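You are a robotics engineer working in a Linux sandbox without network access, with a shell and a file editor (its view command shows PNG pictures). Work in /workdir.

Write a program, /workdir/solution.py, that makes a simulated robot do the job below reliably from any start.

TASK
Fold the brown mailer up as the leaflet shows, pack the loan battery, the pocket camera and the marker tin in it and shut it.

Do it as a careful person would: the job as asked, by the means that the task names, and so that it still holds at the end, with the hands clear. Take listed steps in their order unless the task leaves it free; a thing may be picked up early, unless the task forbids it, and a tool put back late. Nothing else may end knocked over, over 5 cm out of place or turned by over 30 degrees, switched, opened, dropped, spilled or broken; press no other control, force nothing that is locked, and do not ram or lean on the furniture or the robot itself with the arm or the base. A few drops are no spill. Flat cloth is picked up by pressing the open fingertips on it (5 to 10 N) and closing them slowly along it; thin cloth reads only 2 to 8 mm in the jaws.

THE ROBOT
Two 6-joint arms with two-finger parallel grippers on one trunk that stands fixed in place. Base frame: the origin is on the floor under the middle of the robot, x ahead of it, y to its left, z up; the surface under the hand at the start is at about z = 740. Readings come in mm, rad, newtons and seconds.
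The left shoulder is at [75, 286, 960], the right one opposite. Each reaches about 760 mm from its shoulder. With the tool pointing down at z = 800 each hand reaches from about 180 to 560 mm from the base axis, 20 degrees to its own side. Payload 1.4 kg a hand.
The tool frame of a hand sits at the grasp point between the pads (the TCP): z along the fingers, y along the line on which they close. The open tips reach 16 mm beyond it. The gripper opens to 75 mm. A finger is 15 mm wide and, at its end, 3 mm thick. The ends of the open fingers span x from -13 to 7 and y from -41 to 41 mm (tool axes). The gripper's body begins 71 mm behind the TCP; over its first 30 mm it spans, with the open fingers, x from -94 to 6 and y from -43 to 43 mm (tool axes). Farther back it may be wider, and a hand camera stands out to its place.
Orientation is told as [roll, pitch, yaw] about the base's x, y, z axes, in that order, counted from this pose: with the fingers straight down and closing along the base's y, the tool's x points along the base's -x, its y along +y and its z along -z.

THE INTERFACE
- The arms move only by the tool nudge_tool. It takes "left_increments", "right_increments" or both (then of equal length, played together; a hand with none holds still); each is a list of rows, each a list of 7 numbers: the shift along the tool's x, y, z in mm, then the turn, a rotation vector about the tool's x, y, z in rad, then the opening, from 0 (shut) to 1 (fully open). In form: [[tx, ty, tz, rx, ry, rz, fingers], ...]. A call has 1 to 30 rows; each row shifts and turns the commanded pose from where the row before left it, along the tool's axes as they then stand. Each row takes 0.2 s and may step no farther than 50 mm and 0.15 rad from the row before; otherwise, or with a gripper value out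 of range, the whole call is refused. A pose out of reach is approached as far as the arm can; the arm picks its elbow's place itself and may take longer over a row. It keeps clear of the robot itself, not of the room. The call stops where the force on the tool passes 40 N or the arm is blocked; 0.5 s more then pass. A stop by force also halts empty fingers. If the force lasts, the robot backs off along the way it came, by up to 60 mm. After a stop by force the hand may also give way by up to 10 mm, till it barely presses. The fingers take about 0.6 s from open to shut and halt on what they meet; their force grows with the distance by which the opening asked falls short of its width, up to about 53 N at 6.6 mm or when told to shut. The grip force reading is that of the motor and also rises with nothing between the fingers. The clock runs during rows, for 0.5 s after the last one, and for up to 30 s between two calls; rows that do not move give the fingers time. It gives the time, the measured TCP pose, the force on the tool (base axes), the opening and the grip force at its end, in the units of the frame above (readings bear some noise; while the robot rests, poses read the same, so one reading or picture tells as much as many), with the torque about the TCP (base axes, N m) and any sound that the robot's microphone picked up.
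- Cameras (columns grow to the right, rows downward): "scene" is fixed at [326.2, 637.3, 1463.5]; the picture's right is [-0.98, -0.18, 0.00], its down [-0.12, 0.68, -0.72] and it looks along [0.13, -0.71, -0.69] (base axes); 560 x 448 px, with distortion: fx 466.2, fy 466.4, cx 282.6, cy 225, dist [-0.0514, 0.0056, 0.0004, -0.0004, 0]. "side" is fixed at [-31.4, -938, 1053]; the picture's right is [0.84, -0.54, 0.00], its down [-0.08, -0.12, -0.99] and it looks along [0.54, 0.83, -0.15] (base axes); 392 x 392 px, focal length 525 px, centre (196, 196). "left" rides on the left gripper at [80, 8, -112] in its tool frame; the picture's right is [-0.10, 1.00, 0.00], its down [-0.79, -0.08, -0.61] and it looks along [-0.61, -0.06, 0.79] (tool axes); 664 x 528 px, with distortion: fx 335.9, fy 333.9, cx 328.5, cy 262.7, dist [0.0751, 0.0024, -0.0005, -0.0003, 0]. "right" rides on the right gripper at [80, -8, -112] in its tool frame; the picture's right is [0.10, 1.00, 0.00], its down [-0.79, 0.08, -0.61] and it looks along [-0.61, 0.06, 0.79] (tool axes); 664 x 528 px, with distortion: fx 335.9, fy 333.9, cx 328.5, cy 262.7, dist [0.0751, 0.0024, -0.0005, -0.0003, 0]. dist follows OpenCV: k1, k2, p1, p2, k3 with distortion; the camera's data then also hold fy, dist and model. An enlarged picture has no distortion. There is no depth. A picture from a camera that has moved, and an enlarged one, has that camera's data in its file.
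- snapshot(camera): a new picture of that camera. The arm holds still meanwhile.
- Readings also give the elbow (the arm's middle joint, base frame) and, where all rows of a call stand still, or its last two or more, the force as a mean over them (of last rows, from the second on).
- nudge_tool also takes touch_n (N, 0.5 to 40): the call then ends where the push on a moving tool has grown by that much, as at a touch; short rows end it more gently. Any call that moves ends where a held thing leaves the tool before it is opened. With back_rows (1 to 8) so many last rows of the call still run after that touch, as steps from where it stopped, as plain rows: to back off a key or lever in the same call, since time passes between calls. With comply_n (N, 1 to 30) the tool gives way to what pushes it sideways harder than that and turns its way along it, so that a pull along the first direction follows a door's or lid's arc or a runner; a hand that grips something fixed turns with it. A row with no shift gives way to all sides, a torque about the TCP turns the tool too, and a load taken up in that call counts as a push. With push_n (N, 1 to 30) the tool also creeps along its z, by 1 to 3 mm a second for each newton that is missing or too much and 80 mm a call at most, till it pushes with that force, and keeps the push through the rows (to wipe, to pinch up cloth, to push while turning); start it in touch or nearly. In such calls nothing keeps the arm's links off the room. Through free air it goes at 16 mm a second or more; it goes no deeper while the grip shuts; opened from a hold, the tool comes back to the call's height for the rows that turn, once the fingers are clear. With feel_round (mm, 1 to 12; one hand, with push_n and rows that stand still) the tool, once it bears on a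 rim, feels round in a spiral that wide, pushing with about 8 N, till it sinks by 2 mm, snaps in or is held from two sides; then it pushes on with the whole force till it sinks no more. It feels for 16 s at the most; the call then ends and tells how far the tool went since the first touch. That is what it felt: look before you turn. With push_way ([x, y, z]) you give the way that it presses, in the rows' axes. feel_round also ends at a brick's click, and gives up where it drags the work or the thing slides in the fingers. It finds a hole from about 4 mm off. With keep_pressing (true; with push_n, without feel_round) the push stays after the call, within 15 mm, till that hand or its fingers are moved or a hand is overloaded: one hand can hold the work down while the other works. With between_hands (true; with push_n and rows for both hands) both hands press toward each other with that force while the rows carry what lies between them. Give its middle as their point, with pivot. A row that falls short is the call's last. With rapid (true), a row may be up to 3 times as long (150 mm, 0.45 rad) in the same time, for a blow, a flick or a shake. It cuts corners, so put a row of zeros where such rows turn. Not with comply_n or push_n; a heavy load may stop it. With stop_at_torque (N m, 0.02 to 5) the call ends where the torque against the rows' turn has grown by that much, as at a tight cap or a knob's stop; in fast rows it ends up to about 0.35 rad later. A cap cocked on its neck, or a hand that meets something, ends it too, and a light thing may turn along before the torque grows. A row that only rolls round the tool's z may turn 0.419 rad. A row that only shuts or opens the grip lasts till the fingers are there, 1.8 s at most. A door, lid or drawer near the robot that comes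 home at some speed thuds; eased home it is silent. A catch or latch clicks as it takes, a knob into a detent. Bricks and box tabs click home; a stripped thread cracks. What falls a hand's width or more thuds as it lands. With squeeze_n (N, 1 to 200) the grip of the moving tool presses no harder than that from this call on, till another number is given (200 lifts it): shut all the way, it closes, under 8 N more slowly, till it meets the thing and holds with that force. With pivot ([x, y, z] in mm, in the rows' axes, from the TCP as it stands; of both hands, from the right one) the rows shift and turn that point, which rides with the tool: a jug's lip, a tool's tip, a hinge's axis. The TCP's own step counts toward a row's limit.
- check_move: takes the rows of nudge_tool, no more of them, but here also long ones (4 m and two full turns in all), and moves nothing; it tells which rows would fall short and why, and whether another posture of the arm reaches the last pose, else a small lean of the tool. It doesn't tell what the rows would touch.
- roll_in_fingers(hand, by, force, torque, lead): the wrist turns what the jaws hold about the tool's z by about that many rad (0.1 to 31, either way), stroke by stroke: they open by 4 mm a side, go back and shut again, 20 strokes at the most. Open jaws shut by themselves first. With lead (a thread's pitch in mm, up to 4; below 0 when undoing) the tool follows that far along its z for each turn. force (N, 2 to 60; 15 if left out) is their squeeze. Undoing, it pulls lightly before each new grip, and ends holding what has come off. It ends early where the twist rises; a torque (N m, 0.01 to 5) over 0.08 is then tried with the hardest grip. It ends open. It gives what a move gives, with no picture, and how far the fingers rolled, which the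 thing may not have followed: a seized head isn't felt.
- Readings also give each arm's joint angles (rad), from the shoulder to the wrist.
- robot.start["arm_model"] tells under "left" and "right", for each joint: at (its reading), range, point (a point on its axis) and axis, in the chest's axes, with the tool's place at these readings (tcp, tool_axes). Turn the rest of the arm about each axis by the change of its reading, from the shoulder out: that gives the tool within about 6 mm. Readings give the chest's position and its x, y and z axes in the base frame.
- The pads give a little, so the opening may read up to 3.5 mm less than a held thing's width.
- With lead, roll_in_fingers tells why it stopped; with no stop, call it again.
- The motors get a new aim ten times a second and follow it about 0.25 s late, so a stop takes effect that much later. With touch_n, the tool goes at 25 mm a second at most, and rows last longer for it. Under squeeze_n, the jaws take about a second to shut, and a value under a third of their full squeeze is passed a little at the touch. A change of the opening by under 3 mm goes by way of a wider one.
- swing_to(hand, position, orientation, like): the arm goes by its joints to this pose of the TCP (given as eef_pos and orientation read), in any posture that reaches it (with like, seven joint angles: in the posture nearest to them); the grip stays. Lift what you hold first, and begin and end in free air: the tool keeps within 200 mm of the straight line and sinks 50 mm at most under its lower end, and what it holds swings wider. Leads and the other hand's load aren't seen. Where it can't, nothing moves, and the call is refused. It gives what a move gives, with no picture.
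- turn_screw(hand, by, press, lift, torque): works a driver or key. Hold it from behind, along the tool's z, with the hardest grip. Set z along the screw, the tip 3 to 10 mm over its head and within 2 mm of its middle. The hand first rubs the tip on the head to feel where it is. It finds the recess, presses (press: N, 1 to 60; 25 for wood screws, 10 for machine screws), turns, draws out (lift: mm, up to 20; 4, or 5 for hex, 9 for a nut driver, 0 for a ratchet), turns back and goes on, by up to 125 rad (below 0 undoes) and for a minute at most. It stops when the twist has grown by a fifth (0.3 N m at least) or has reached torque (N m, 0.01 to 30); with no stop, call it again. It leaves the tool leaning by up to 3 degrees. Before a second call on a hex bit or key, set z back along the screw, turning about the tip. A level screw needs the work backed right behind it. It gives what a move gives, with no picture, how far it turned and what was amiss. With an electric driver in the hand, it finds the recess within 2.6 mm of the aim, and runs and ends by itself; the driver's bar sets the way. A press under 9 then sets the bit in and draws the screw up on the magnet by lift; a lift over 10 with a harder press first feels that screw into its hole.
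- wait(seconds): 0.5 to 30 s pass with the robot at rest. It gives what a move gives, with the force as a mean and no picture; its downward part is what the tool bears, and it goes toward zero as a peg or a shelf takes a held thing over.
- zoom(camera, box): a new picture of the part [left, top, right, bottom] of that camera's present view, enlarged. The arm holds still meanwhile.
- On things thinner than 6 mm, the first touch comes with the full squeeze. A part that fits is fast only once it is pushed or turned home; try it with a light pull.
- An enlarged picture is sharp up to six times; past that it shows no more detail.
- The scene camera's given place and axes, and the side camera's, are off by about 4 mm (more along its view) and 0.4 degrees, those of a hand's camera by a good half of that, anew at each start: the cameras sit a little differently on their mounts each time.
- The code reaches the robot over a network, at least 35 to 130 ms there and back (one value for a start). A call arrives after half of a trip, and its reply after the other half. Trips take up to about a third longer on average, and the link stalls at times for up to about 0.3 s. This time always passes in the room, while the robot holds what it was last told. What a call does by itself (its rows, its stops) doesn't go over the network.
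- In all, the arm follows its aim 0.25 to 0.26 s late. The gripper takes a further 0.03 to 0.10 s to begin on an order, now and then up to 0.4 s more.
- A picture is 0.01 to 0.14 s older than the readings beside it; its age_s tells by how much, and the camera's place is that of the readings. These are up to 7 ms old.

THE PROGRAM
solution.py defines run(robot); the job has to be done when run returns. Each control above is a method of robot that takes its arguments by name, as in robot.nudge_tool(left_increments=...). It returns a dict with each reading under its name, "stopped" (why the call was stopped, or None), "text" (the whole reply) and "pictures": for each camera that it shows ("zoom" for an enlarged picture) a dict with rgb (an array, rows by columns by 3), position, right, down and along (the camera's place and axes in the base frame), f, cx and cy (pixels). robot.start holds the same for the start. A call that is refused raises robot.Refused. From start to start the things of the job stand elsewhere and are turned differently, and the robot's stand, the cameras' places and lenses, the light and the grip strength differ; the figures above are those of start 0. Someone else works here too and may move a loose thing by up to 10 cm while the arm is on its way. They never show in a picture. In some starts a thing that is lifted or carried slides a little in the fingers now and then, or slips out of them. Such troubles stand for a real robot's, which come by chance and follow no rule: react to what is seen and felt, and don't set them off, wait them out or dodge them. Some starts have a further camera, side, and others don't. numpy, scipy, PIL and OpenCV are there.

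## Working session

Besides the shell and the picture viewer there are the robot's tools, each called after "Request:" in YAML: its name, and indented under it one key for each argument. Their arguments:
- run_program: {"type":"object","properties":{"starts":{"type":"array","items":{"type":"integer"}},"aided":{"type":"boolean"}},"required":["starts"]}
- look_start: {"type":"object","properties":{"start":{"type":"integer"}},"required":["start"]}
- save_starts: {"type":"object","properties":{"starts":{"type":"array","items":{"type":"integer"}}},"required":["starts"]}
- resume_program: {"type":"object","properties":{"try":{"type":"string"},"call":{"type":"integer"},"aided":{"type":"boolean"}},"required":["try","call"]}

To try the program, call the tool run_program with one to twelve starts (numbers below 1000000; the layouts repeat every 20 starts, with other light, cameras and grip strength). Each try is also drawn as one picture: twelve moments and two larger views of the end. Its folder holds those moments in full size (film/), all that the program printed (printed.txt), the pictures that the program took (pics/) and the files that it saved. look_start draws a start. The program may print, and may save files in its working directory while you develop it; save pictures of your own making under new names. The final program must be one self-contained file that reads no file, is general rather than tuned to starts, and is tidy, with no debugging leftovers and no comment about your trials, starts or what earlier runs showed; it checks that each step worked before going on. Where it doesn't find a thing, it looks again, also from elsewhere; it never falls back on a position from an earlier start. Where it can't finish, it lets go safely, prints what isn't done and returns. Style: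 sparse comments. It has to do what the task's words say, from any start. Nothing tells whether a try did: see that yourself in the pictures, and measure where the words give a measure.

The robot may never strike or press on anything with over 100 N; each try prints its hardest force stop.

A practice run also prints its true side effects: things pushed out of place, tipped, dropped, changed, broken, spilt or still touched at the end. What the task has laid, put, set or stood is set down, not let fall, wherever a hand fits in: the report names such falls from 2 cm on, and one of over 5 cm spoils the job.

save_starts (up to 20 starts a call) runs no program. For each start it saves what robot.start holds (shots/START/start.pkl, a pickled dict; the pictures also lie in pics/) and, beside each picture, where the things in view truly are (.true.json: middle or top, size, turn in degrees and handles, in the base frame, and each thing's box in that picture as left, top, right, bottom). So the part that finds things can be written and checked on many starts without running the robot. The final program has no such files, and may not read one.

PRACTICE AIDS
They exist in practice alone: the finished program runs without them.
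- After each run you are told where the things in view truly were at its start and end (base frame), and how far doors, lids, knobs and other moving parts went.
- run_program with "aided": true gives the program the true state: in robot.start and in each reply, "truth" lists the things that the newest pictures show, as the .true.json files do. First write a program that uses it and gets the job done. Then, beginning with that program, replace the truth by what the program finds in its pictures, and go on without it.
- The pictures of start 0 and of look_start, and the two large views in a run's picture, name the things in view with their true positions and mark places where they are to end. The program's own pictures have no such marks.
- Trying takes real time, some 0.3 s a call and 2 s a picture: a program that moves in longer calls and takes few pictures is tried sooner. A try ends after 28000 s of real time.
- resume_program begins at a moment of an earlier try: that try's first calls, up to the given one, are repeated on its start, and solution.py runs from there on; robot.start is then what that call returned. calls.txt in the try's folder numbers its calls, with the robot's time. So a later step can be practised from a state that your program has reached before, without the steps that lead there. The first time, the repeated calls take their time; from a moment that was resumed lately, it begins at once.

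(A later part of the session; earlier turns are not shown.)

```bash
cd /workdir/dev; cat g_bench.py k_job.py
```

```text
# ---------------------------------------------------------------- working at the mailer
# Side s is +1 for the right hand, which works at +u, and -1 for the left. Moves are written for the right hand
# and mirrored for the left. An attitude is (heading, lean, twist) in degrees; heading 0 points along v, 90 along -u.

HAND = {1: 'right', -1: 'left'}


def way(angle):
    return vec(np.cos(np.radians(angle)), np.sin(np.radians(angle)))


def shut_fingers():
    """Points on the outside of the shut fingers, in the tool frame."""
    z = np.r_[15.6, 14, np.arange(12, -58, -2.0)]
    back = np.interp(-z, [-15.6, -12, 10, 40, 58], [-6, -10, -32, -62, -90])
    half = np.interp(-z, [-15.6, -12, 10, 40, 58], [2.4, 3.8, 7.7, 20, 30])
    return np.vstack([np.column_stack([6 + t * (back - 6), s * half, z]) for t in np.linspace(0, 1, 6) for s in (1, -1)])


FINGERS = shut_fingers()
PAD = vec(4, 0, 15.6)
MARK = {1: '+', -1: '-'}


class Bench:
    def __init__(self, rig, place):
        self.rig, self.place, self.home = rig, place, place
        self.angles = dict.fromkeys(NAMES[1:], 0.0)
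        self.locked = []
        self.holds, self.catches = {}, 0
        self.table, self.views = None, []
        self.things, self.shapes, self.fallen = {}, {}, set()

    def tip(self, s, point, attitude, contact=TIP):
        heading, lean, twist, outward = (*attitude, 0)[:4]
        R = self.place[:3, :3] @ rot([0, s * np.radians(outward), 0]) @ leaning(90 + s * heading, lean, s * twist)
        return pose(R, apply(self.place, np.multiply(point, [s, 1, 1])) - R @ np.multiply(contact, [1, s, 1]))

    def behind(self, s, panel, angles, spot, attitude, force=0.0, fixed='base', face=-1):
        """The pose and push with which the shut fingers bear on a panel's outer face, their tip behind a spot of it."""
        frames = panel_frames(angles)
        F = self.place @ inv(frames[fixed]) @ frames[panel]
        T = self.tip(s, (0, 0, 0), attitude)
        T = shifted(T, apply(F, [s * spot[0], spot[1], CARD / 2]) - apply(T, TIP))
        points = apply(inv(F) @ T, FINGERS)
        depth = (-face * (points[inside(PANELS[panel][3], points), 2] - CARD / 2)).max() + CARD / 2
        return shifted(T, face * depth * F[:3, 2]), -face * force * F[:3, 2]

    def push(self, s, *force):
        return self.place[:3, :3] @ np.multiply(force, [s, 1, 1])

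    def reached(self, s, contact=TIP):
        return apply(inv(self.place) @ self.rig[HAND[s]].pose, np.multiply(contact, [1, s, 1])) * [s, 1, 1]

    def go(self, s, *stops, **pace):
        self.rig.move(HAND[s], *stops, **pace)

    def bring(self, s, T, grip=None, above=30, clear=110):
        """Takes a hand over the top to a pose; it travels at the given height above the table at least."""
        rig, hand = self.rig, HAND[s]
        grip = rig[hand].grip if grip is None else grip
        self.holds.pop(s, None)
        now, over = rig[hand].target, shifted(T, above * UP)
        up, down = raised(now, clear), raised(over, clear)
        path = rig.line(hand, FREE, up)
        if rig[hand].lost:
            rig.play({hand: path})
            rig.settle(hand)
            path = []
        rig.play({hand: path + rig.sweep(hand, down, grip, up) + [(X, grip, FREE) for X in between(down, over, 25)]})
        rig.settle(hand)
        if above:
            rig.move(hand, T, step=12)

    def shift(self, s, *by, **pace):
        self.holds.pop(s, None)
        self.go(s, FREE, shifted(self.rig[HAND[s]].target, self.push(s, *by)), **pace)

    def hold(self, s, spot, attitude, clear=110, grip=0.0, force=15):
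        """Presses the card down with the fingertips."""
        if self.holds.get(s) != spot:
            self.bring(s, self.tip(s, (*spot, CARD + 1.0), attitude, PAD), grip, 15, clear)
            self.holds[s] = spot
        if self.rig[HAND[s]].push[2] != -force:
            self.go(s, -force * UP)
            note('hold', s, self.reached(s, PAD) - [*spot, CARD])

    def pinch(self, s, squeeze=40):
        """Shuts the fingers on card."""
        width = self.rig.grasp(HAND[s], squeeze)
        show(self, 'pinched %.1f' % width)
        if width < 0.5:
            raise Mishap('the fingers missed the card')

    def watch(self, s, attitude=(62, 36), outward=0):
        """Takes a hand out of the way, to where its camera has the mailer in view."""
        arm = self.rig[HAND[s]]
        R = leaning(s * attitude[0], attitude[1])
        T = pose(R, np.clip(self.place[:3, 3], (370, -60, 0), (450, 60, TABLE)) + [10, (15 - outward) * s, 50]
                 - R @ (340 * unit([-0.36, 0, 1]) + arm.mount[:3, 3]))
        if gap(T, arm.target)[0] > 25:
            self.bring(s, T, 1.0, 0, 130)

    def park(self):
        self.holds = {}
        self.rig.play({hand: self.rig.sweep(hand, parked(hand)) for hand in HANDS})
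        for hand in HANDS:
            self.rig.settle(hand)

    def let_go(self):
        """Draws both hands back along their fingers, opening them a little first if they pinch."""
        self.holds = {}
        for s, hand in HAND.items():
            arm = self.rig[hand]
            if arm.pose[2, 3] < TABLE + 245:
                grip = min(1.0, self.rig.width(hand) / 75 + 0.15) if self.rig.width(hand) > 0.5 else 0.0
                try:
                    self.go(s, FREE, grip, shifted(arm.target @ pose(p=[0, 0, -55]), 15 * UP), step=12)
                except Mishap:
                    pass

    def inspect(self, ranges={}):
        """Measures the mailer anew; creases named in ranges may have come to lie anywhere in them."""
        free = [s for s in HAND if s not in self.holds]
        try:
            for s in sorted(free, key=lambda s: self.reached(s)[0]):
                self.watch(s, outward=130 * (list(ranges) == ['top' + MARK[s]]))
        except Mishap:
            self.let_go()
            self.park()
        views = [self.rig.look('scene', apply(self.place, [0, 30, 40]), 230)] + [self.rig.look(HAND[s]) for s in free]
        ranges = {name: ranges[name] for name in ranges if name not in self.locked}
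        self.place, self.angles, _ = track(views, self.place, self.angles, ranges, self.locked)
        self.views = views

    def ensure(self, what, done, act, ranges, tries=3, needed=True, due=False):
        """Acts till the measured crease angles say that it is done; if it is due, once at least."""
        for attempt in range(tries):
            if (attempt or not due) and done(self.angles):
                return
            note('STEP', what)
            try:
                realign(self)
                act()
            except Mishap as mishap:
                print('While trying to ' + what + ':', mishap)
                self.let_go()
            self.inspect(ranges)
        if needed and not done(self.angles):
            raise Unfinished('could not ' + what)


def between(A, B, step):
    n = int(np.ceil(gap(A, B)[0] / step))
    return [blend(A, B, (i + 1) / n) for i in range(n)]


def heading_to(hand, p):
    return np.degrees(np.arctan2(p[1] - 300 * SIDE[hand], p[0] - 60))


def distance_to(hand, p):
    return np.hypot(p[0] - 60, p[1] - 300 * SIDE[hand])


# ---------------------------------------------------------------- sliding the blank

DRAG_SPOTS = [vec(s * u, v, CARD) for s in (1, -1) for u, v in ((178, 0), (122, 0), (60, -77), (115, -72), (115, 75), (105, 165), (50, 222))]


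def on_the_way(start, goal, t):
    """The blank's pose part of the way to a goal, turning about its middle."""
    a, b = apply(start, BLANK_MIDDLE), apply(goal, BLANK_MIDDLE)
    yaw = yaw_of(start) + t * wrap(yaw_of(goal) - yaw_of(start))
    return planar(*(a + t * (b - a))[:2], yaw) @ pose(p=-BLANK_MIDDLE)


def drag_lean(hand, p):
    return np.interp(distance_to(hand, p), (240, 330, 455, 575), (-12, 0, 0, 38))


def drag_pose(hand, p):
    R = leaning(heading_to(hand, p), drag_lean(hand, p))
    return pose(R, p - R @ PAD)


def drag_room(left, right, edge):
    """How much room two pressing fingertips have to spare, in mm."""
    spare = [left[1] - right[1] - 130, np.linalg.norm(left - right) - 220]
    for hand, p in zip(HANDS, (left, right)):
        ahead, aside = way(heading_to(hand, p))
        camera = p[0] - way(drag_lean(hand, p)) @ (106, 155) * ahead - 24 * abs(aside)
        spare += [p[0] - edge - 25, 575 - distance_to(hand, p), distance_to(hand, p) - 235, p[0] - 235, camera - 172]
    return min(spare)


def outward_room(hand, track):
    """Fingers that lean ever farther while they push outward dig in; so far out they may only come nearer."""
    far = distance_to(hand, np.transpose(track))
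    return np.where(far - np.minimum.accumulate(far) > 12, 460 - far, np.inf)


def plan_drag(start, goal, edge):
    """The two spots that carry the blank farthest toward the goal, and the share of the way."""
    shares, best = np.linspace(0, 1, 21), (0, 0, None)
    tracks = [[apply(on_the_way(start, goal, t), spot) for t in shares] for spot in DRAG_SPOTS]
    for a, left in zip(DRAG_SPOTS, tracks):
        for b, right in zip(DRAG_SPOTS, tracks):
            room = [drag_room(p, q, edge) for p, q in zip(left, right)]
            room = np.minimum.accumulate(np.minimum(room, np.minimum(outward_room('left', left), outward_room('right', right))))
            if room[0] > 0:
                last = (room > 0).sum() - 1
                best = max(best, (shares[last], min(room[last], 40) + np.linalg.norm(a - b) / 5, (a, b)), key=lambda x: x[:2])
    return best[2], best[0]


def drag(bench, goal, edge, press=4.5, friction=0.75):
    """Presses two fingertips on the blank and slides it toward the goal; they slip a little, so they aim beyond it."""
    rig, start = bench.rig, bench.place
    goal = on_the_way(start, goal, 1.08)
    spots, share = plan_drag(start, goal, edge)
    if not share:
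        raise Unfinished('the blank cannot be reached with both hands')

    def tracks(count):
        return np.array([[apply(on_the_way(start, goal, t), spot) for t in np.linspace(0, share, count)] for spot in spots])
    points = tracks(int(np.linalg.norm(np.diff(tracks(41), axis=1), axis=2).sum(1).max() / 14) + 3)
    steps = np.diff(points, axis=1)
    pushes = steps / np.maximum(np.linalg.norm(steps, axis=2), 2)[..., None] * friction * press - press * UP
    first = {hand: drag_pose(hand, p) for hand, p in zip(HANDS, points[:, 0])}
    bench.park()
    rig.play({hand: rig.sweep(hand, shifted(first[hand], 70 * UP), 0.0) for hand in HANDS})
    rig.play({hand: rig.line(hand, shifted(first[hand], 15 * UP), first[hand], -press * UP, step=14) for hand in HANDS})
    try:
        for i in range(0, steps.shape[1], 10):
            rig.play({hand: [(drag_pose(hand, p), 0.0, f) for p, f in zip(P[i + 1:i + 11], F[i:i + 10])]
                      for hand, P, F in zip(HANDS, points, pushes)})
            if max(gap(rig[hand].pose, rig[hand].target)[0] for hand in HANDS) > 25:
                break
    finally:
        ends = np.array([apply(rig[hand].pose, PAD) for hand in HANDS])
        done = np.linalg.norm(points - ends[:, None], axis=2).sum(0).argmin() / steps.shape[1]
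        bench.place = on_the_way(start, goal, 0.9 * share * done)
        note('drag', spots, share, done, ends - points[:, -1])
    lifted = {hand: shifted(drag_pose(hand, vec(*p[:2], TABLE)), 70 * UP) for hand, p in zip(HANDS, ends)}
    rig.play({hand: rig.line(hand, (shifted(lifted[hand], -66 * UP), FREE), lifted[hand]) for hand in HANDS})
    bench.park()


# ---------------------------------------------------------------- the job

SLOTS = {'battery': (-50.5, 3), 'camera': (52.5, 4), 'tin': (2, 8)}


def slide_to(bench, goal, zones):
    """Clears the way and drags the mailer to the goal; it turns where it has room to."""
    for attempt in range(8):
        distance, angle = gap(bench.place, goal)
        if distance < 10 + attempt and angle < 0.05 + 0.008 * attempt:
            return
        stop = goal
        if angle > 0.7:
            middle = apply(goal, BLANK_MIDDLE)
            stop = shifted(goal, [min(0, bench.table.edge + 165 - middle[0]), 0, 0])
        swept = [(on_the_way(bench.place, stop, t), 1, BLANK_ZONES) for t in np.linspace(0, 1, 13)]
        clear_zones(bench, swept, zones)
        try:
            drag(bench, stop, bench.table.edge)
        except Mishap as mishap:
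            print('While trying to slide the mailer:', mishap)
            bench.let_go()
        bench.inspect()
    if gap(bench.place, goal)[0] > 25 or gap(bench.place, goal)[1] > 0.15:
        raise Unfinished('could not slide the mailer into place')


def realign(bench):
    """Brings the mailer back to where it is worked on: by a finished wall, or under the fingertips."""
    rig, angles = bench.rig, bench.angles
    u, v, *_, yaw = difference(inv(bench.home) @ bench.place)
    walls = [s for s in HAND if 'outer' + MARK[s] in bench.locked]
    if abs(u) < 30 and abs(v) < 20 and abs(yaw) < 0.14 or 12 < angles['back'] < 55:
        return
    if not walls and max(angles['outer+'], angles['outer-']) > 12:
        return
    note('realign', round(u), round(v), round(yaw * 57))
    bench.let_go()
    if angles['back'] < 55:
        return slide_to(bench, bench.home, [])
    if walls:
        sides, press = [min(walls, key=lambda s: distance_to(HAND[s], apply(bench.place, [150 * s, 0, 0])))], 0
        bench.watch(-sides[0])
        clamp(bench, sides[0], press=0)
    else:
        sides, press = list(HAND), 5
        for s in sides:
            hold_flap(bench, s, press)
    shares, paths = np.linspace(0, 1.05, int((np.hypot(u, v) + 140 * abs(yaw)) / 9) + 3), {}
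    for hand in map(HAND.get, sides):
        poses = [blend(bench.place, bench.home, t) @ inv(bench.place) @ rig[hand].target for t in shares]
        push = max(0.8, 0.65 * press) * unit(poses[-1][:3, 3] - poses[0][:3, 3]) - press * UP
        paths[hand] = [(T, 0.0, push) for T in poses] + [(poses[-1], 0.0, -press * UP)]
    rig.play(paths)
    bench.place = bench.home
    bench.let_go()
    bench.inspect()


def packed(bench, name):
    u, v, _ = np.abs(apply(inv(bench.place) @ bench.things[name], footprint(bench.shapes[name]))).max(0)
    return u < 95 and v < 57


def shows(bench, name):
    """Whether the newest pictures show something other than card where the thing's top should be."""
    points = apply(bench.things[name], 0.6 * footprint(bench.shapes[name]) + bench.shapes[name][3] * UP)
    frames = stacked(bench.place, bench.angles)
    card = np.concatenate([is_card(view.colours(view.project(points[None])))[0, first_hits(frames, view.place[:3, 3], points) > 1]
                           for view in bench.views])
    note('shows', name, len(card), card.sum())
    return card.sum() <= 0.6 * len(card)


def slot_for(bench, name):
    """A thing's own place along the box or, if another one has fallen there, the freest."""
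    taken = [apply(inv(bench.place) @ bench.things[other], footprint(bench.shapes[other]))[:, 0]
             for other in THINGS if other != name and packed(bench, other)]
    return max((SLOTS[name][0], 0, 50.5, -50.5, 25, -25), key=lambda u: min([25] + [max(x.min() - u, u - x.max()) for x in taken]))


def pack(bench, name):
    """Sets a thing down in its slot, with the hand leaning away from the lid and from the nearer side wall."""
    locate(bench, name)
    if packed(bench, name):
        return
    for _ in range(3):
        if not grasps(bench, name, bench.things[name], True):
            move_aside(bench, name, [(bench.place, 1, ((-170, 170, -90, 110),))])
            locate(bench, name)
    if not grasps(bench, name, bench.things[name], True):
        raise Mishap('it cannot be grasped')
    _, s, turn, lean = grasps(bench, name, bench.things[name], True)[0]
    u, v = slot_for(bench, name), SLOTS[name][1] - 9 * way(turn)[0] * (name == 'camera')
    carry(bench, name, (s, turn, lean), bench.place @ planar(u, v, np.radians(90 - turn), CARD), True, -4 * np.sign(u) * (abs(u) > 30))
    bench.shift(s, 15, -25, 25)


def pack_all(bench):
    bench.inspect()
    for name in THINGS:
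        for _ in range(5):
            try:
                pack(bench, name)
                failed = False
            except Mishap as mishap:
                print('While trying to pack the ' + name + ':', mishap)
                failed = True
                bench.let_go()
                for s in HAND:
                    go_round(bench, s)
            bench.inspect()
            if not failed and packed(bench, name) and shows(bench, name):
                break
            bench.fallen.add(name)
        else:
            raise Unfinished('could not pack the ' + name)


def set_up(bench):
    """Finds the mat and the things; returns the side that leads in folding, and where to fold the back and the rest."""
    rig = bench.rig
    views = [rig.look('scene')]
    for hand in HANDS:
        views += [view for x in (380, 600) for *_, view in take_views(rig, hand, vec(x, 240 * SIDE[hand], TABLE), ((340, 0, 0),))]
    table = bench.table = Table(views, bench.place)
    for name in THINGS:
        fits = [(fit, view) for view in views[1:] for fit in [find_thing(bench, view, name)] if fit is not None]
        if fits:
            bench.things[name], _, bench.shapes[name] = max(fits, key=lambda x: x[0][1] - gap(x[0][0], x[1].place)[0] / 1500)[0]
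    for name in THINGS:
        if name not in bench.things:
            locate(bench, name)
    y = np.clip(table.middle / 4, -15, 25)
    first, second = (planar(x, y, -np.pi / 2) for x in (np.clip(405, table.edge + 92, table.edge + 156), max(405, table.edge + 72)))
    return 1 if table.middle < -30 else -1, first, second


def prepare(bench, s, first, second):
    note('table', bench.table.edge, bench.table.right, bench.table.left, s, first[:2, 3])
    slide_to(bench, first, [(first, s, BACK_ZONES), (second, s, SIDE_ZONES)])
    clear_zones(bench, [(bench.place, s, BACK_ZONES)], [(second, s, SIDE_ZONES)])
    clear_zones(bench, [(bench.place, s, BACK_ZONES), (bench.place, s, SIDE_ZONES)][:1 + (gap(first, second)[0] < 15)])
    bench.place = resurvey(bench.rig, bench.place)
    bench.home = first
    anchor(bench)
    bench.inspect()


def make_room(bench, s, second):
    bench.home = second
    clear_zones(bench, [(second if gap(bench.place, second)[0] > 20 else bench.place, s, SIDE_ZONES), (bench.place, s, ((-215, 215, -115, 115),))])


def persist(bench, what, step):
    for _ in range(3):
        try:
            return step()
        except Mishap as mishap:
            print('While trying to ' + what + ':', mishap)
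            bench.let_go()
            bench.inspect()
    raise Unfinished('could not ' + what)


def run(robot):
    steps = {'lay the blank out': lambda: prepare(bench, s, first, second),
             'raise the back wall': lambda: fold_back(bench, s),
             'make room at the sides': lambda: make_room(bench, s, second),
             'raise the front wall and fold the ears in': lambda: fold_front_and_ears(bench, s),
             'fold and lock the side walls': lambda: fold_sides(bench, s),
             'pack the battery, the camera and the tin': lambda: pack_all(bench),
             'fold the wings': lambda: fold_wings(bench, s),
             'shut the lid': lambda: shut_lid(bench, -s)}
    bench = Bench(Rig(robot), np.eye(4))
    try:
        bench.place = survey(bench.rig)
        anchor(bench)
        s, first, second = set_up(bench)
        for what in list(steps):
            note('STAGE', what, stash(bench, s, first, second))
            persist(bench, what, steps[what])
            del steps[what]
        print('The mailer is folded, packed and shut.')
    except (Unfinished, Mishap, robot.Refused) as problem:
        print(f'Stopped: {problem}. Not done: ' + '; '.join(steps) + '.')
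    try:
        bench.let_go()
        bench.park()
    except (Mishap, robot.Refused) as problem:
        print('Could not park the hands:', problem)
```

```bash
cd /workdir/dev; cat h_items.py
```

```text
# ---------------------------------------------------------------- seeing the three things
# A thing's frame: origin on the table under its middle (the camera's: of its body), x along its length or its lens.

# Its shapes are (kind, length, width, height): as it stands at first, and as it may lie after a fall.

THINGS = {'battery': (('battery', 70, 40, 26), ('battery', 70, 26, 40)),
          'camera': (('camera', 36, 36, 28), ('camera', 36, 28, 36)),
          'tin': (('tin', 46, 46, 24), ('bare tin', 46, 46, 24), ('wheel', 46, 24, 46))}
CIRCLE = np.array([[*way(a), 0] for a in range(0, 360, 15)])


def footprint(shape):
    kind, length, width, _ = shape
    if 'tin' in kind:
        return CIRCLE[::3] * width / 2
    body = [[x * length / 2, y * width / 2, 0] for x in (-1, 0, 1) for y in (-1, 0, 1)]
    return np.array(body + [[36, -11, 0], [36, 11, 0]] * (kind == 'camera'))


def yellowness(rgb):
    red, blue = tints(rgb)
    return np.clip((-blue - 0.4) / 0.4, 0, 1) * (red > -0.1) * (red < 0.36) * (rgb[..., 1] > 35)


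def is_red(rgb):
    red, blue = tints(rgb)
    return (red > 0.42) & (abs(blue + 0.07) < 0.2) & (rgb[..., 0] > 60)


def is_grey(rgb, least=45):
    red, blue = tints(rgb)
    return (red > -0.26) & (red < 0.12) & (abs(blue + 0.02) < 0.13) & (rgb[..., 1] > least)


def is_black(rgb, white):
    return np.clip((0.5 - rgb.max(-1) / white) / 0.12, 0, 1) * (tints(rgb)[0] > -0.28)


def likeness(view, shape, tries, reach):
    """How well the shape fits the picture at each (x, y, yaw), from 0 to 1; its edges may be off by the reach."""
    kind, length, width, height = shape
    turns, at = Rotation.from_euler('z', -tries[:, 2:]).as_matrix(), np.column_stack([tries[:, :2], np.full(len(tries), TABLE)])
    toward = ((view.place[:3, 3] - at)[:, None] * turns[:, :2]).sum(2) / (view.place[2, 3] - TABLE)

    def colours(points):
        return view.colours(view.project(at[:, None] + np.array(points, float) @ turns))

    def on_wheel(radius, angles, offsets):
        angle, y = np.transpose(list(itertools.product(np.radians(angles), offsets)))
        angle = angle + np.arctan(toward[:, :1]) * np.where(radius > 23, 1, 0.5)
        return is_grey(colours(np.stack([radius * np.sin(angle), y + 0 * angle, 23 + radius * np.cos(angle)], 2)), 70)
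    if kind == 'wheel':
        inner, outer = (on_wheel(23, range(-30, 31, 10), (-y, y)) for y in (12 - reach, 12.5 + reach))
        return (inner & ~outer).mean(1) * (1 - on_wheel(24 + reach, (-90, 90), (-6, 0, 6)).mean(1))
    rim, out = (CIRCLE * width / 2, CIRCLE) if 'tin' in kind else edge_samples(np.array(symmetric([(length / 2, -width / 2),
                                                                                                    (length / 2, width / 2)])), 5)
    if kind == 'battery':
        facing = ((view.place[:3, 3] - at[:, None] - rim @ turns) * (out @ turns)).sum(2) > 0
        rim = rim + np.where(facing, 0, height)[..., None] * UP
        inner, outer = (yellowness(colours(rim + k * out)) for k in (-min(reach, 2.5), reach))
        return np.sqrt(np.clip(inner - outer, 0, 1).mean(1))
    inner, outer = (colours(rim + height * UP + k * reach * out) for k in (-1, 1))
    step = np.log(inner / outer)
    edge = np.minimum(1, abs(step.mean(2)) / 0.25 + step.std(2) / 0.05) * is_grey(inner, 50)
    top = colours(np.vstack([CIRCLE[::3] * r for r in (4, 8, 12)]) + height * UP)
    if 'tin' in kind:
        return edge.mean(1) * (np.minimum(1, is_red(top).mean(1) / 0.4) if kind == 'tin' else is_grey(top, 60).mean(1))
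    light, axis = np.median(top[..., 1], 1)[:, None], height / 2 + 10
    barrel = np.array([(x, y, axis - abs(y) / 3) for x in (24, 28, 32) for y in (-6, 0, 6)])
    lens, *others = (is_black(colours(barrel @ rot(k * np.pi / 2 * UP).T), light).mean(1) for k in range(4))
    stray = np.max(np.array(others) * (np.array([toward[:, 1], -toward[:, 0], -toward[:, 1]]) < 0.15), 0)
    beyond = is_black(colours([(54, y, axis) for y in (-6, 0, 6)]), light).mean(1)
    edge *= ((step.mean(2) > 0) | ~is_grey(outer)) * (1 - yellowness(outer))
    return edge.mean(1) * is_grey(top, 85).mean(1) * (0.5 + 0.5 * lens) * (1 - 0.18 * beyond) * (1 - 0.15 * stray)


def fit_thing(view, shape, place):
    """The thing's place near a guess, and how well it fits there."""
    x = vec(*place[:2, 3], yaw_of(place))
    steps = np.stack(np.meshgrid(range(-2, 3), range(-2, 3), [0] if 'tin' in shape[0] else range(-2, 3)), -1).reshape(-1, 3)
    for size, reach in ((3, 4), (1.5, 2.5), (0.8, 1.6)):
        tries = x + steps * size * [1, 1, 0.03]
        scores = likeness(view, shape, tries, reach)
        x = np.average(tries, 0, np.exp((scores - scores.max()) / 0.03))
    return planar(*x), likeness(view, shape, x[None], 2.5)[0]


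def find_shape(view, shape, allowed):
    """The best place for a shape among the allowed cells of the grid, and how well it fits."""
    kind, rgb = shape[0], from_above(view, shape[3])
    if kind == 'battery':
        likely = share_of(yellowness(rgb) > 0.8, 55) > 0.15
    elif kind == 'tin':
        likely = share_of(is_red(rgb), 18) > 0.3
    else:
        likely = (share_of(is_grey(rgb, 70), 20) > 0.7) & ((share_of(rgb.max(2) < 75, 70) > 0.02) | (kind != 'camera'))
        likely &= share_of(yellowness(rgb) > 0.8, 48) < 0.12
    spots = GRID[::2, ::2][likely & allowed][:, :2]
    if not len(spots):
        return np.eye(4), 0.0
    yaws = np.radians([0] if 'tin' in kind else np.arange(0, 360, 15) if kind == 'camera' else np.arange(0, 180, 10))
    scores = np.array([likeness(view, shape, np.column_stack([spots, np.full(len(spots), yaw)]), 4) for yaw in yaws])
    fits = []
    for _ in range(3):
        i, j = np.unravel_index(scores.argmax(), scores.shape)
        fits.append(fit_thing(view, shape, planar(*spots[j], yaws[i])))
        scores[:, np.linalg.norm(spots - spots[j], axis=1) < 12] = 0
    return max(fits, key=lambda fit: fit[1])


def share_of(mask, size):
    return cv2.blur(np.float32(mask), (int(size / GRID_STEP),) * 2)[::2, ::2]


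def find_thing(bench, view, name, near=None, least=0.72):
    """The thing's place, how well it fits, and its shape; or None. Off the mat it is only looked for near a given spot."""
    cells, ground = GRID[::2, ::2], from_above(view)
    allowed = (share_of(is_mat(ground) | is_card(ground), 100) > 0.12) & (share_of(bench.table.open, 50) > 0.05)
    if near is not None:
        allowed |= np.linalg.norm(cells[..., :2] - near[:2], axis=2) < 125
    allowed &= np.linalg.norm(cells - view.place[:3, 3], axis=2) < 2.1 * (view.place[2, 3] - TABLE)
    allowed &= cells[..., 0] > bench.table.edge + 10
    fits = []
    for i, shape in enumerate(THINGS[name] if name in bench.fallen else THINGS[name][:1]):
        place, share = find_shape(view, shape, allowed)
        fits.append((place, share - 0.03 * (i > 0), shape))
        for other in set(bench.things) - {name}:
            allowed &= np.linalg.norm(cells - bench.things[other][:3, 3], axis=2) > 32
    best = max(fits, key=lambda fit: fit[1])
    return best if best[1] > least else None


# ---------------------------------------------------------------- handling the things

PACKING_LEAN = 33
HAND_BULK = np.array([*itertools.product((6, -19, -44, -69, -94), (-43, 0, 43), (-71, -90)),
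                      *itertools.product((-75, -14), (-25, 25), (-115, -145, -175, -205, -240)),
                      *itertools.product((68, 106), (-24, 24), (-102, -138)), (15, 0, -120), (42, 0, -120)], float)


def hand_points(T, width):
    fingers = FINGERS[::5] + np.sign(FINGERS[::5, 1:2]) * [0, width / 2, 0]
    return apply(T, np.vstack([fingers, fingers * [1, -1, 1], HAND_BULK]))


def raised_card(bench):
    frames = stacked(bench.place, bench.angles)[EDGE_PANEL[::2]]
    card = np.einsum('nij,nj->ni', frames[:, :3, :3], EDGE_POINTS[::2]) + frames[:, :3, 3]
    return np.vstack([card[card[:, 2] > TABLE + 12], [[0, 0, 0]]])


def room(bench, s, T, width, ignore=None):
    """What a hand has to spare at a pose and above it, as a share of what it should have: in reach, from robot, mailer and things."""
    reach = min(bench.rig[HAND[s]].solve(shifted(T, z * UP))[1] / 0.3 for z in (0, 60))
    if reach < 0:
        return reach
    P = hand_points(T, width)
    if bench.table.beyond(P):
        return -1.0
    others = [apply(place, footprint(bench.shapes[name]) + z * UP) for name, place in bench.things.items() if name != ignore for z in (12, bench.shapes[name][3])]
    card = cdist(np.vstack([P + z * UP for z in (0, 40, 80)]), raised_card(bench)).min()
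    return min(reach, (P[:, 0].min() - 175) / 25, (card - 16) / 16, (cdist(P, np.vstack([*others, [[0, 0, 0]]])).min() - 8) / 12)


def beside(bench, s):
    return bench.tip(s, (235, -10, 140), (10, 30, 0))


def travel(bench, s, T, grip, clear):
    """Brings a hand to a pose by the simplest of several ways that keeps it off the mailer."""
    rig, hand, card = bench.rig, HAND[s], raised_card(bench)

    def spare(X):
        return min(cdist(hand_points(X, 75), card).min(), 20 + 300 * rig[hand].solve(X)[1])

    def rank(route):
        height, *stops = route
        poses = []
        for A, B in zip([rig[hand].target] + stops, stops):
            up, down = raised(A, height), raised(B, height)
            poses += between(A, up, 25) + [row[0] for row in rig.sweep(hand, down, start=up)] + between(down, B, 25)
        return min(enough, *map(spare, poses))
    enough = min(32, spare(rig[hand].target) - 3, spare(T) - 3)
    height, *stops = max(((clear, T), (clear, beside(bench, s), T), (clear + 70, T), (clear + 70, beside(bench, s), T), (clear + 150, T)), key=rank)
    if height > clear or len(stops) > 1:
        note('detour', height, len(stops))
    for stop in stops:
        bench.bring(s, stop, grip, 0, height)


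def grasp_pose(place, turn, lean, tilt=0.0):
    R = place[:3, :3] @ rot([0, 0, np.radians(turn)]) @ rot([np.radians(tilt), 0, 0]) @ leaning(0, lean)
    return pose(R, place[:3, 3] + (15 + 6 * abs(way(lean)[1])) * UP - R @ [0, 0, 9])


def grasps(bench, name, place, packing):
    """The ways to grasp a thing there, best first, as (room, side, turn, lean)."""
    kind, found = bench.shapes[name][0], []
    turns = range(0, 360, 20 if 'tin' in kind else 90 if kind == 'camera' and not packing else 180)
    for s, hand in HAND.items():
        across = max(0, s * place[1, 3])
        for turn in turns if across < 130 else ():
            aside = abs(wrap(yaw_of(place) + np.radians(turn - heading_to(hand, place[:3, 3]))))
            for lean in (PACKING_LEAN,) if packing else (PACKING_LEAN, 20, 6, 41, 49, -10, -25):
                if aside < 2.1 and distance_to(hand, place[:3, 3]) < 720:
                    spare = room(bench, s, grasp_pose(place, turn, lean), opening_for(bench.shapes[name], turn), name)
                    rank = min(spare, 1) - 0.1 * aside - abs(lean - 28) / 100 - across / 200 - 0.5 * (name == 'camera' and turn % 180 > 0)
                    found.append((rank, spare, s, turn, lean))
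    return [grasp[1:] for grasp in sorted(found, reverse=True) if grasp[1] > 0.1]


def width_for(shape, turn):
    return 54 if shape[0] == 'camera' and turn % 180 else shape[2]


def opening_for(shape, turn):
    return min(75, width_for(shape, turn) + 24)


def gripped(shape, place, turn):
    """The spot of a thing that comes between the fingers."""
    return place @ pose(p=[9 * (width_for(shape, turn) == 54), 0, 0])


def go_round(bench, s, grip=None):
    """Takes a hand to the side of the mailer, if its lid is up."""
    if bench.angles['back'] > 45 and gap(bench.rig[HAND[s]].target, parked(HAND[s]))[0] > 20:
        travel(bench, s, beside(bench, s), grip, 110)


def look_at(bench, spot, distance):
    """A picture of a spot by the hand that is nearer to it; None if it cannot get there."""
    s = 1 if spot[1] < bench.place[1, 3] else -1
    for ahead, farther, twist, lean in itertools.product((0, 70, 130), (0, 50, 110), (0, -45, 45, -85, 85), (-15, 5, 25)):
        T = viewpoint(bench.rig, HAND[s], vec(spot[0] + ahead, spot[1], TABLE), distance + farther + ahead, lean, twist)
        if T is not None and room(bench, s, T, 75) > 0.4:
            if bench.reached(s)[0] < 150:
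                go_round(bench, s)
            travel(bench, s, T, 1.0, 100)
            return bench.rig.look(HAND[s])
    return None


def locate(bench, name):
    """Finds a thing with a hand camera: where it was, else where the scene camera shows it, else all over the mat."""
    table, last = bench.table, bench.things.pop(name)[:3, 3] if name in bench.things else None

    def spots():
        if last is not None:
            yield last, 220
            yield last, 330
        found = find_thing(bench, bench.rig.look('scene', vec(table.edge + 220, table.middle, TABLE), 380), name, last)
        if found is not None:
            yield found[0][:3, 3], 220
        for y in (table.right + 70, table.left - 70, table.middle):
            for x in (90, 260, 420):
                yield vec(table.edge + x, y), 330
    for least in (0.72, 0.55):
        for spot, distance in spots():
            for again in range(3):
                view = look_at(bench, spot, distance)
                found = None if view is None else find_thing(bench, view, name, last, least)
                if found is None:
                    break
                off = np.linalg.norm(found[0][:2, 3] - spot[:2])
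                if off < 10 or found[1] > 0.84 and (off < 45 or again):
                    bench.things[name], _, bench.shapes[name] = found
                    return
                spot, distance = found[0][:3, 3], 220 + 50 * (off < 45)
        bench.fallen.add(name)
    raise Unfinished('the ' + name + ' was not found')


def take(bench, name, s, turn, lean):
    """Grasps and lifts a thing, if it is still where it was seen."""
    rig, hand, place = bench.rig, HAND[s], bench.things[name]
    T = grasp_pose(gripped(bench.shapes[name], place, turn), turn, lean)
    travel(bench, s, shifted(T, 45 * UP), opening_for(bench.shapes[name], turn) / 75, 80)
    now, share = fit_thing(rig.look(hand), bench.shapes[name], place)
    note('hover', name, round(share, 2), difference(inv(place) @ now)[[0, 1, 5]] * [1, 1, 57])
    if share < 0.45 or gap(now, place)[0] > 9:
        raise Mishap('it has moved')
    bench.go(s, T, step=10)
    rig.grasp(hand, 30)
    bench.go(s, shifted(T, 14 * UP), step=7)
    check_hold(bench, name, s, turn)


def check_hold(bench, name, s, turn):
    note('width', name, bench.rig.width(HAND[s]))
    if abs(bench.rig.width(HAND[s]) + 1.5 - width_for(bench.shapes[name], turn)) > 5:
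        raise Mishap('it is not in the fingers')


def put(bench, name, s, turn, T, spare, above):
    travel(bench, s, shifted(T, above * UP), None, 72)
    check_hold(bench, name, s, turn)
    bench.go(s, shifted(T, 10 * UP), shifted(T, -2 * UP), step=7)
    note('put', name, bench.rig[HAND[s]].pose[:3, 3] - T[:3, 3])
    if gap(T, bench.rig[HAND[s]].pose)[0] > 14:
        bench.go(s, shifted(T, above * UP))
        raise Mishap('something is in the way')
    bench.go(s, min(1.0, (width_for(bench.shapes[name], turn) + 2 * spare) / 75))
    bench.go(s, shifted(T, (above + 15) * UP), step=12)


def carry(bench, name, grasp, place, into_box=False, tilt=0.0):
    """Takes a thing to a place; where that fails with the thing in the hand, it is put back."""
    s, turn, lean = grasp
    bench.rig.dropped = None
    try:
        take(bench, name, s, turn, lean)
        if into_box:
            go_round(bench, s)
        put(bench, name, s, turn, grasp_pose(gripped(bench.shapes[name], place, turn), turn, lean, tilt), *((2.2, 62) if into_box else (7, 35)))
    except Mishap:
        if bench.rig[HAND[s]].grip == 0 and bench.rig.width(HAND[s]) > 15:
            T = grasp_pose(gripped(bench.shapes[name], bench.things[name], turn), turn, lean)
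            if gap(T, bench.rig[HAND[s]].target)[0] > 30:
                if into_box:
                    go_round(bench, s)
                travel(bench, s, shifted(T, 35 * UP), None, 72)
            bench.go(s, T, 1.0, step=8)
        if bench.rig.dropped is not None:
            bench.things[name] = planar(*bench.rig.dropped[:2, 3], 0)
            bench.fallen.add(name)
        raise
    bench.things[name] = place


# ---------------------------------------------------------------- making room

class Table:
    """The mat, and how far each spot of it is from anything else."""

    def __init__(self, views, blank):
        covered = cv2.dilate(blank_mask(blank, GRID.shape[:2], GRID[0, 0, :2], GRID_STEP), np.ones((11, 11), np.uint8)) > 0
        mat = np.any([is_mat(from_above(view)) for view in views], 0) | covered
        _, labels, stats, _ = cv2.connectedComponentsWithStats(cv2.morphologyEx(np.uint8(mat), cv2.MORPH_OPEN, np.ones((7, 7), np.uint8)))
        mat = labels == 1 + stats[1:, 4].argmax()
        x, y = GRID[..., 0], GRID[..., 1]
        bare = mat & ~covered
        self.edge = x[bare.sum(1) > 25, 0].min() - 12
        self.right, self.left = y[0, bare.sum(0) > 25][[0, -1]]
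        self.middle = (self.right + self.left) / 2
        near = (x > self.edge) & (x < self.edge + 395) & (y > self.right - 12) & (y < self.left + 45)
        self.clearance = cv2.distanceTransform(np.uint8((near | mat) & (x > self.edge)), cv2.DIST_L2, 3) * GRID_STEP
        disc = cv2.getStructuringElement(cv2.MORPH_ELLIPSE, (int(110 / GRID_STEP) | 1,) * 2)
        self.open = cv2.morphologyEx(np.uint8(near | mat), cv2.MORPH_CLOSE, disc) > 0

    def spare(self, points):
        return self.clearance[cells_of(points)]

    def beyond(self, points):
        """Whether any point lies where the leaflet stands; it leans back."""
        ground = points - np.outer(points[:, 2] - TABLE, [0.4, 0, 0])
        far = (ground[:, 0] > self.edge + 395) & (ground[:, 1] > self.right + 30) & (ground[:, 1] < self.left - 30)
        return not self.open[cells_of(ground[far])].all()


def cells_of(points):
    rows, columns = np.moveaxis(np.int32((points[..., :2] - GRID[0, 0, :2]) / GRID_STEP), -1, 0)
    return np.clip(rows, 0, len(GRID) - 1), np.clip(columns, 0, GRID.shape[1] - 1)


# Where the blank lies and the hands pass low, as (u, u, v, v) in the mailer frame, with +u on the leading side.
BLANK_ZONES = ((-204, 204, -52, 52), (-141, 141, -103, 103), (-132, 132, 103, 200), (-84, 84, 200, 249))
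BACK_ZONES = BLANK_ZONES + ((-266, 238, -60, 60), (100, 305, 122, 238), (130, 215, 60, 122))
SIDE_ZONES = ((-266, 376, -76, 26), (-266, 238, -76, 60), (-238, 232, -76, 100), (-212, 212, -103, 152), (215, 320, -190, -130),
              (-95, 95, -130, -103))


def outside(points, zones):
    """How far points lie outside all zones, each given as (mailer place, leading side, rectangles)."""
    least = np.full(points.shape[:-1], np.inf)
    for place, s, boxes in zones:
        u, v, _ = np.moveaxis(apply(inv(place), points), -1, 0)
        for u0, u1, v0, v1 in boxes:
            du, dv = np.maximum(u0 - s * u, s * u - u1), np.maximum(v0 - v, v - v1)
            least = np.minimum(least, np.minimum(np.maximum(du, dv), 0) + np.hypot(np.maximum(du, 0), np.maximum(dv, 0)))
    return least


def find_spot(bench, name, grasp, zones, wishes):
    """Where a hand can set a thing down outside the zones, best also outside the wished ones, and pick it up for packing."""
    s, turn, lean = grasp
    hand, spots = HAND[s], GRID[::4, ::4].reshape(-1, 3)
    spots = spots[(bench.table.spare(spots) > 30) & (abs(distance_to(hand, spots.T) - 420) < 240) & (s * spots[:, 1] < 60)]
    spots = spots[outside(spots, zones) > 20]
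    others = [place[:3, 3] for other, place in bench.things.items() if other != name]
    apart = cdist(spots, others + [np.zeros(3)]).min(1)
    options = []
    for aside in (0, -30, 30, -60, 60):
        yaws = np.radians(heading_to(hand, spots.T) + aside - turn)
        points = spots[:, None] + np.einsum('nij,kj->nki', Rotation.from_euler('z', yaws[:, None]).as_matrix(), footprint(bench.shapes[name]))
        far = np.clip((spots[:, 0] - bench.table.edge - 330) / 3, 0, 15)
        spare = np.minimum(outside(points, zones), bench.table.spare(points) - 6 - far[:, None]).min(1)
        rank = np.minimum(spare, 15) + np.clip(outside(points, wishes).min(1), -10, 15) - abs(aside) / 30
        rank -= np.linalg.norm(spots - bench.things[name][:3, 3], axis=1) / 150
        rank -= np.clip(100 - apart, 0, None) / 2 + np.clip(300 - spots[:, 0], 0, None) / 6
        free = (spare > 2) & (apart > 78)
        options += [(r, *spot[:2], yaw) for r, spot, yaw in zip(rank[free], spots[free], yaws[free])]
    later = copy.copy(bench)
    later.place = bench.home @ pose(p=[0, 20, 0])
    for _, *where in sorted(options, reverse=True)[:900]:
        place = planar(*where)
        if room(bench, s, grasp_pose(gripped(bench.shapes[name], place, turn), turn, lean), width_for(bench.shapes[name], turn) + 14, name) > 0.3:
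            if grasps(bench, name, place, True) and grasps(later, name, place, True):
                return place
    return None


def move_aside(bench, name, zones, wishes=()):
    for _, *grasp in grasps(bench, name, bench.things[name], False)[:7]:
        place = find_spot(bench, name, grasp, zones, wishes)
        if place is not None:
            return carry(bench, name, grasp, place)
    draw_nearer(bench, name)


def draw_nearer(bench, name):
    """Hooks the shut fingers behind a thing that cannot be grasped where it is, and slides it to a better place."""
    place, shape, options = bench.things[name], bench.shapes[name], []
    others = [other[:3, 3] for key, other in bench.things.items() if key != name] + [np.zeros(3)]
    for (s, hand), aside, pull in itertools.product(HAND.items(), range(-90, 91, 30), (75, 130)):
        heading = heading_to(hand, place[:3, 3])
        along = -vec(*way(heading + aside), 0)
        track = place[:3, 3] + np.outer(np.linspace(25, pull, 5), along)
        free = min(1, (bench.table.spare(track[-1]) - 20) / 20, (cdist(track, others).min() - 62) / 15, (cdist(track, raised_card(bench)).min() - 50) / 20)
        if free < 0 or s * place[1, 3] > 130:
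            continue
        gain = bool(grasps(bench, name, shifted(place, pull * along), False)) + (distance_to(hand, place[:3, 3]) - distance_to(hand, track[-1])) / 250
        for lean, twist in ((15, 0), (30, 0), (45, 0), (45, -90), (45, 90), (55, -90), (55, 90)):
            R = leaning(heading, lean, twist)
            behind = 8 + 16 * np.tan(np.radians(lean)) - (footprint(shape) @ place[:3, :3].T @ along).min()
            T = pose(R, place[:3, 3] + 12 * UP - behind * along - R @ PAD)
            spare = min(free, *(room(bench, s, shifted(T, d * along), 0, name) for d in (0, pull + 15)))
            if spare > 0:
                options.append((gain + spare - abs(aside) / 120 - lean / 200 - pull / 300, len(options), s, T, along, pull))
    if not options:
        raise Mishap('there is no way to move it aside')
    *_, s, T, along, pull = max(options)
    note('draw nearer', name, s, along, pull)
    travel(bench, s, shifted(T, 40 * UP), 0.0, 80)
    bench.go(s, T, (shifted(T, 20 * along), 1.5 * along), shifted(T, (pull + 15) * along), step=8)
    bench.go(s, (shifted(T, pull * along), FREE), shifted(T, pull * along + 60 * UP))
    bench.things[name] = shifted(place, (pull - 5) * along)


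def clear_zones(bench, zones, wishes=()):
    """Moves the things out of the zones."""
    def in_the_way(name):
        return outside(apply(bench.things[name], footprint(bench.shapes[name])), zones).min() < 1
    if not any(in_the_way(name) for name in THINGS):
        return
    if bench.holds:
        bench.let_go()
    bench.park()
    for name in list(THINGS) * 4:
        if in_the_way(name):
            try:
                locate(bench, name)
                if in_the_way(name):
                    move_aside(bench, name, zones, wishes)
                    locate(bench, name)
            except Mishap as mishap:
                print('While trying to move the ' + name + ':', mishap)
                bench.let_go()
            for s in HAND:
                go_round(bench, s)
            bench.park()
    if any(in_the_way(name) for name in THINGS):
        raise Unfinished('could not make room for folding')
```

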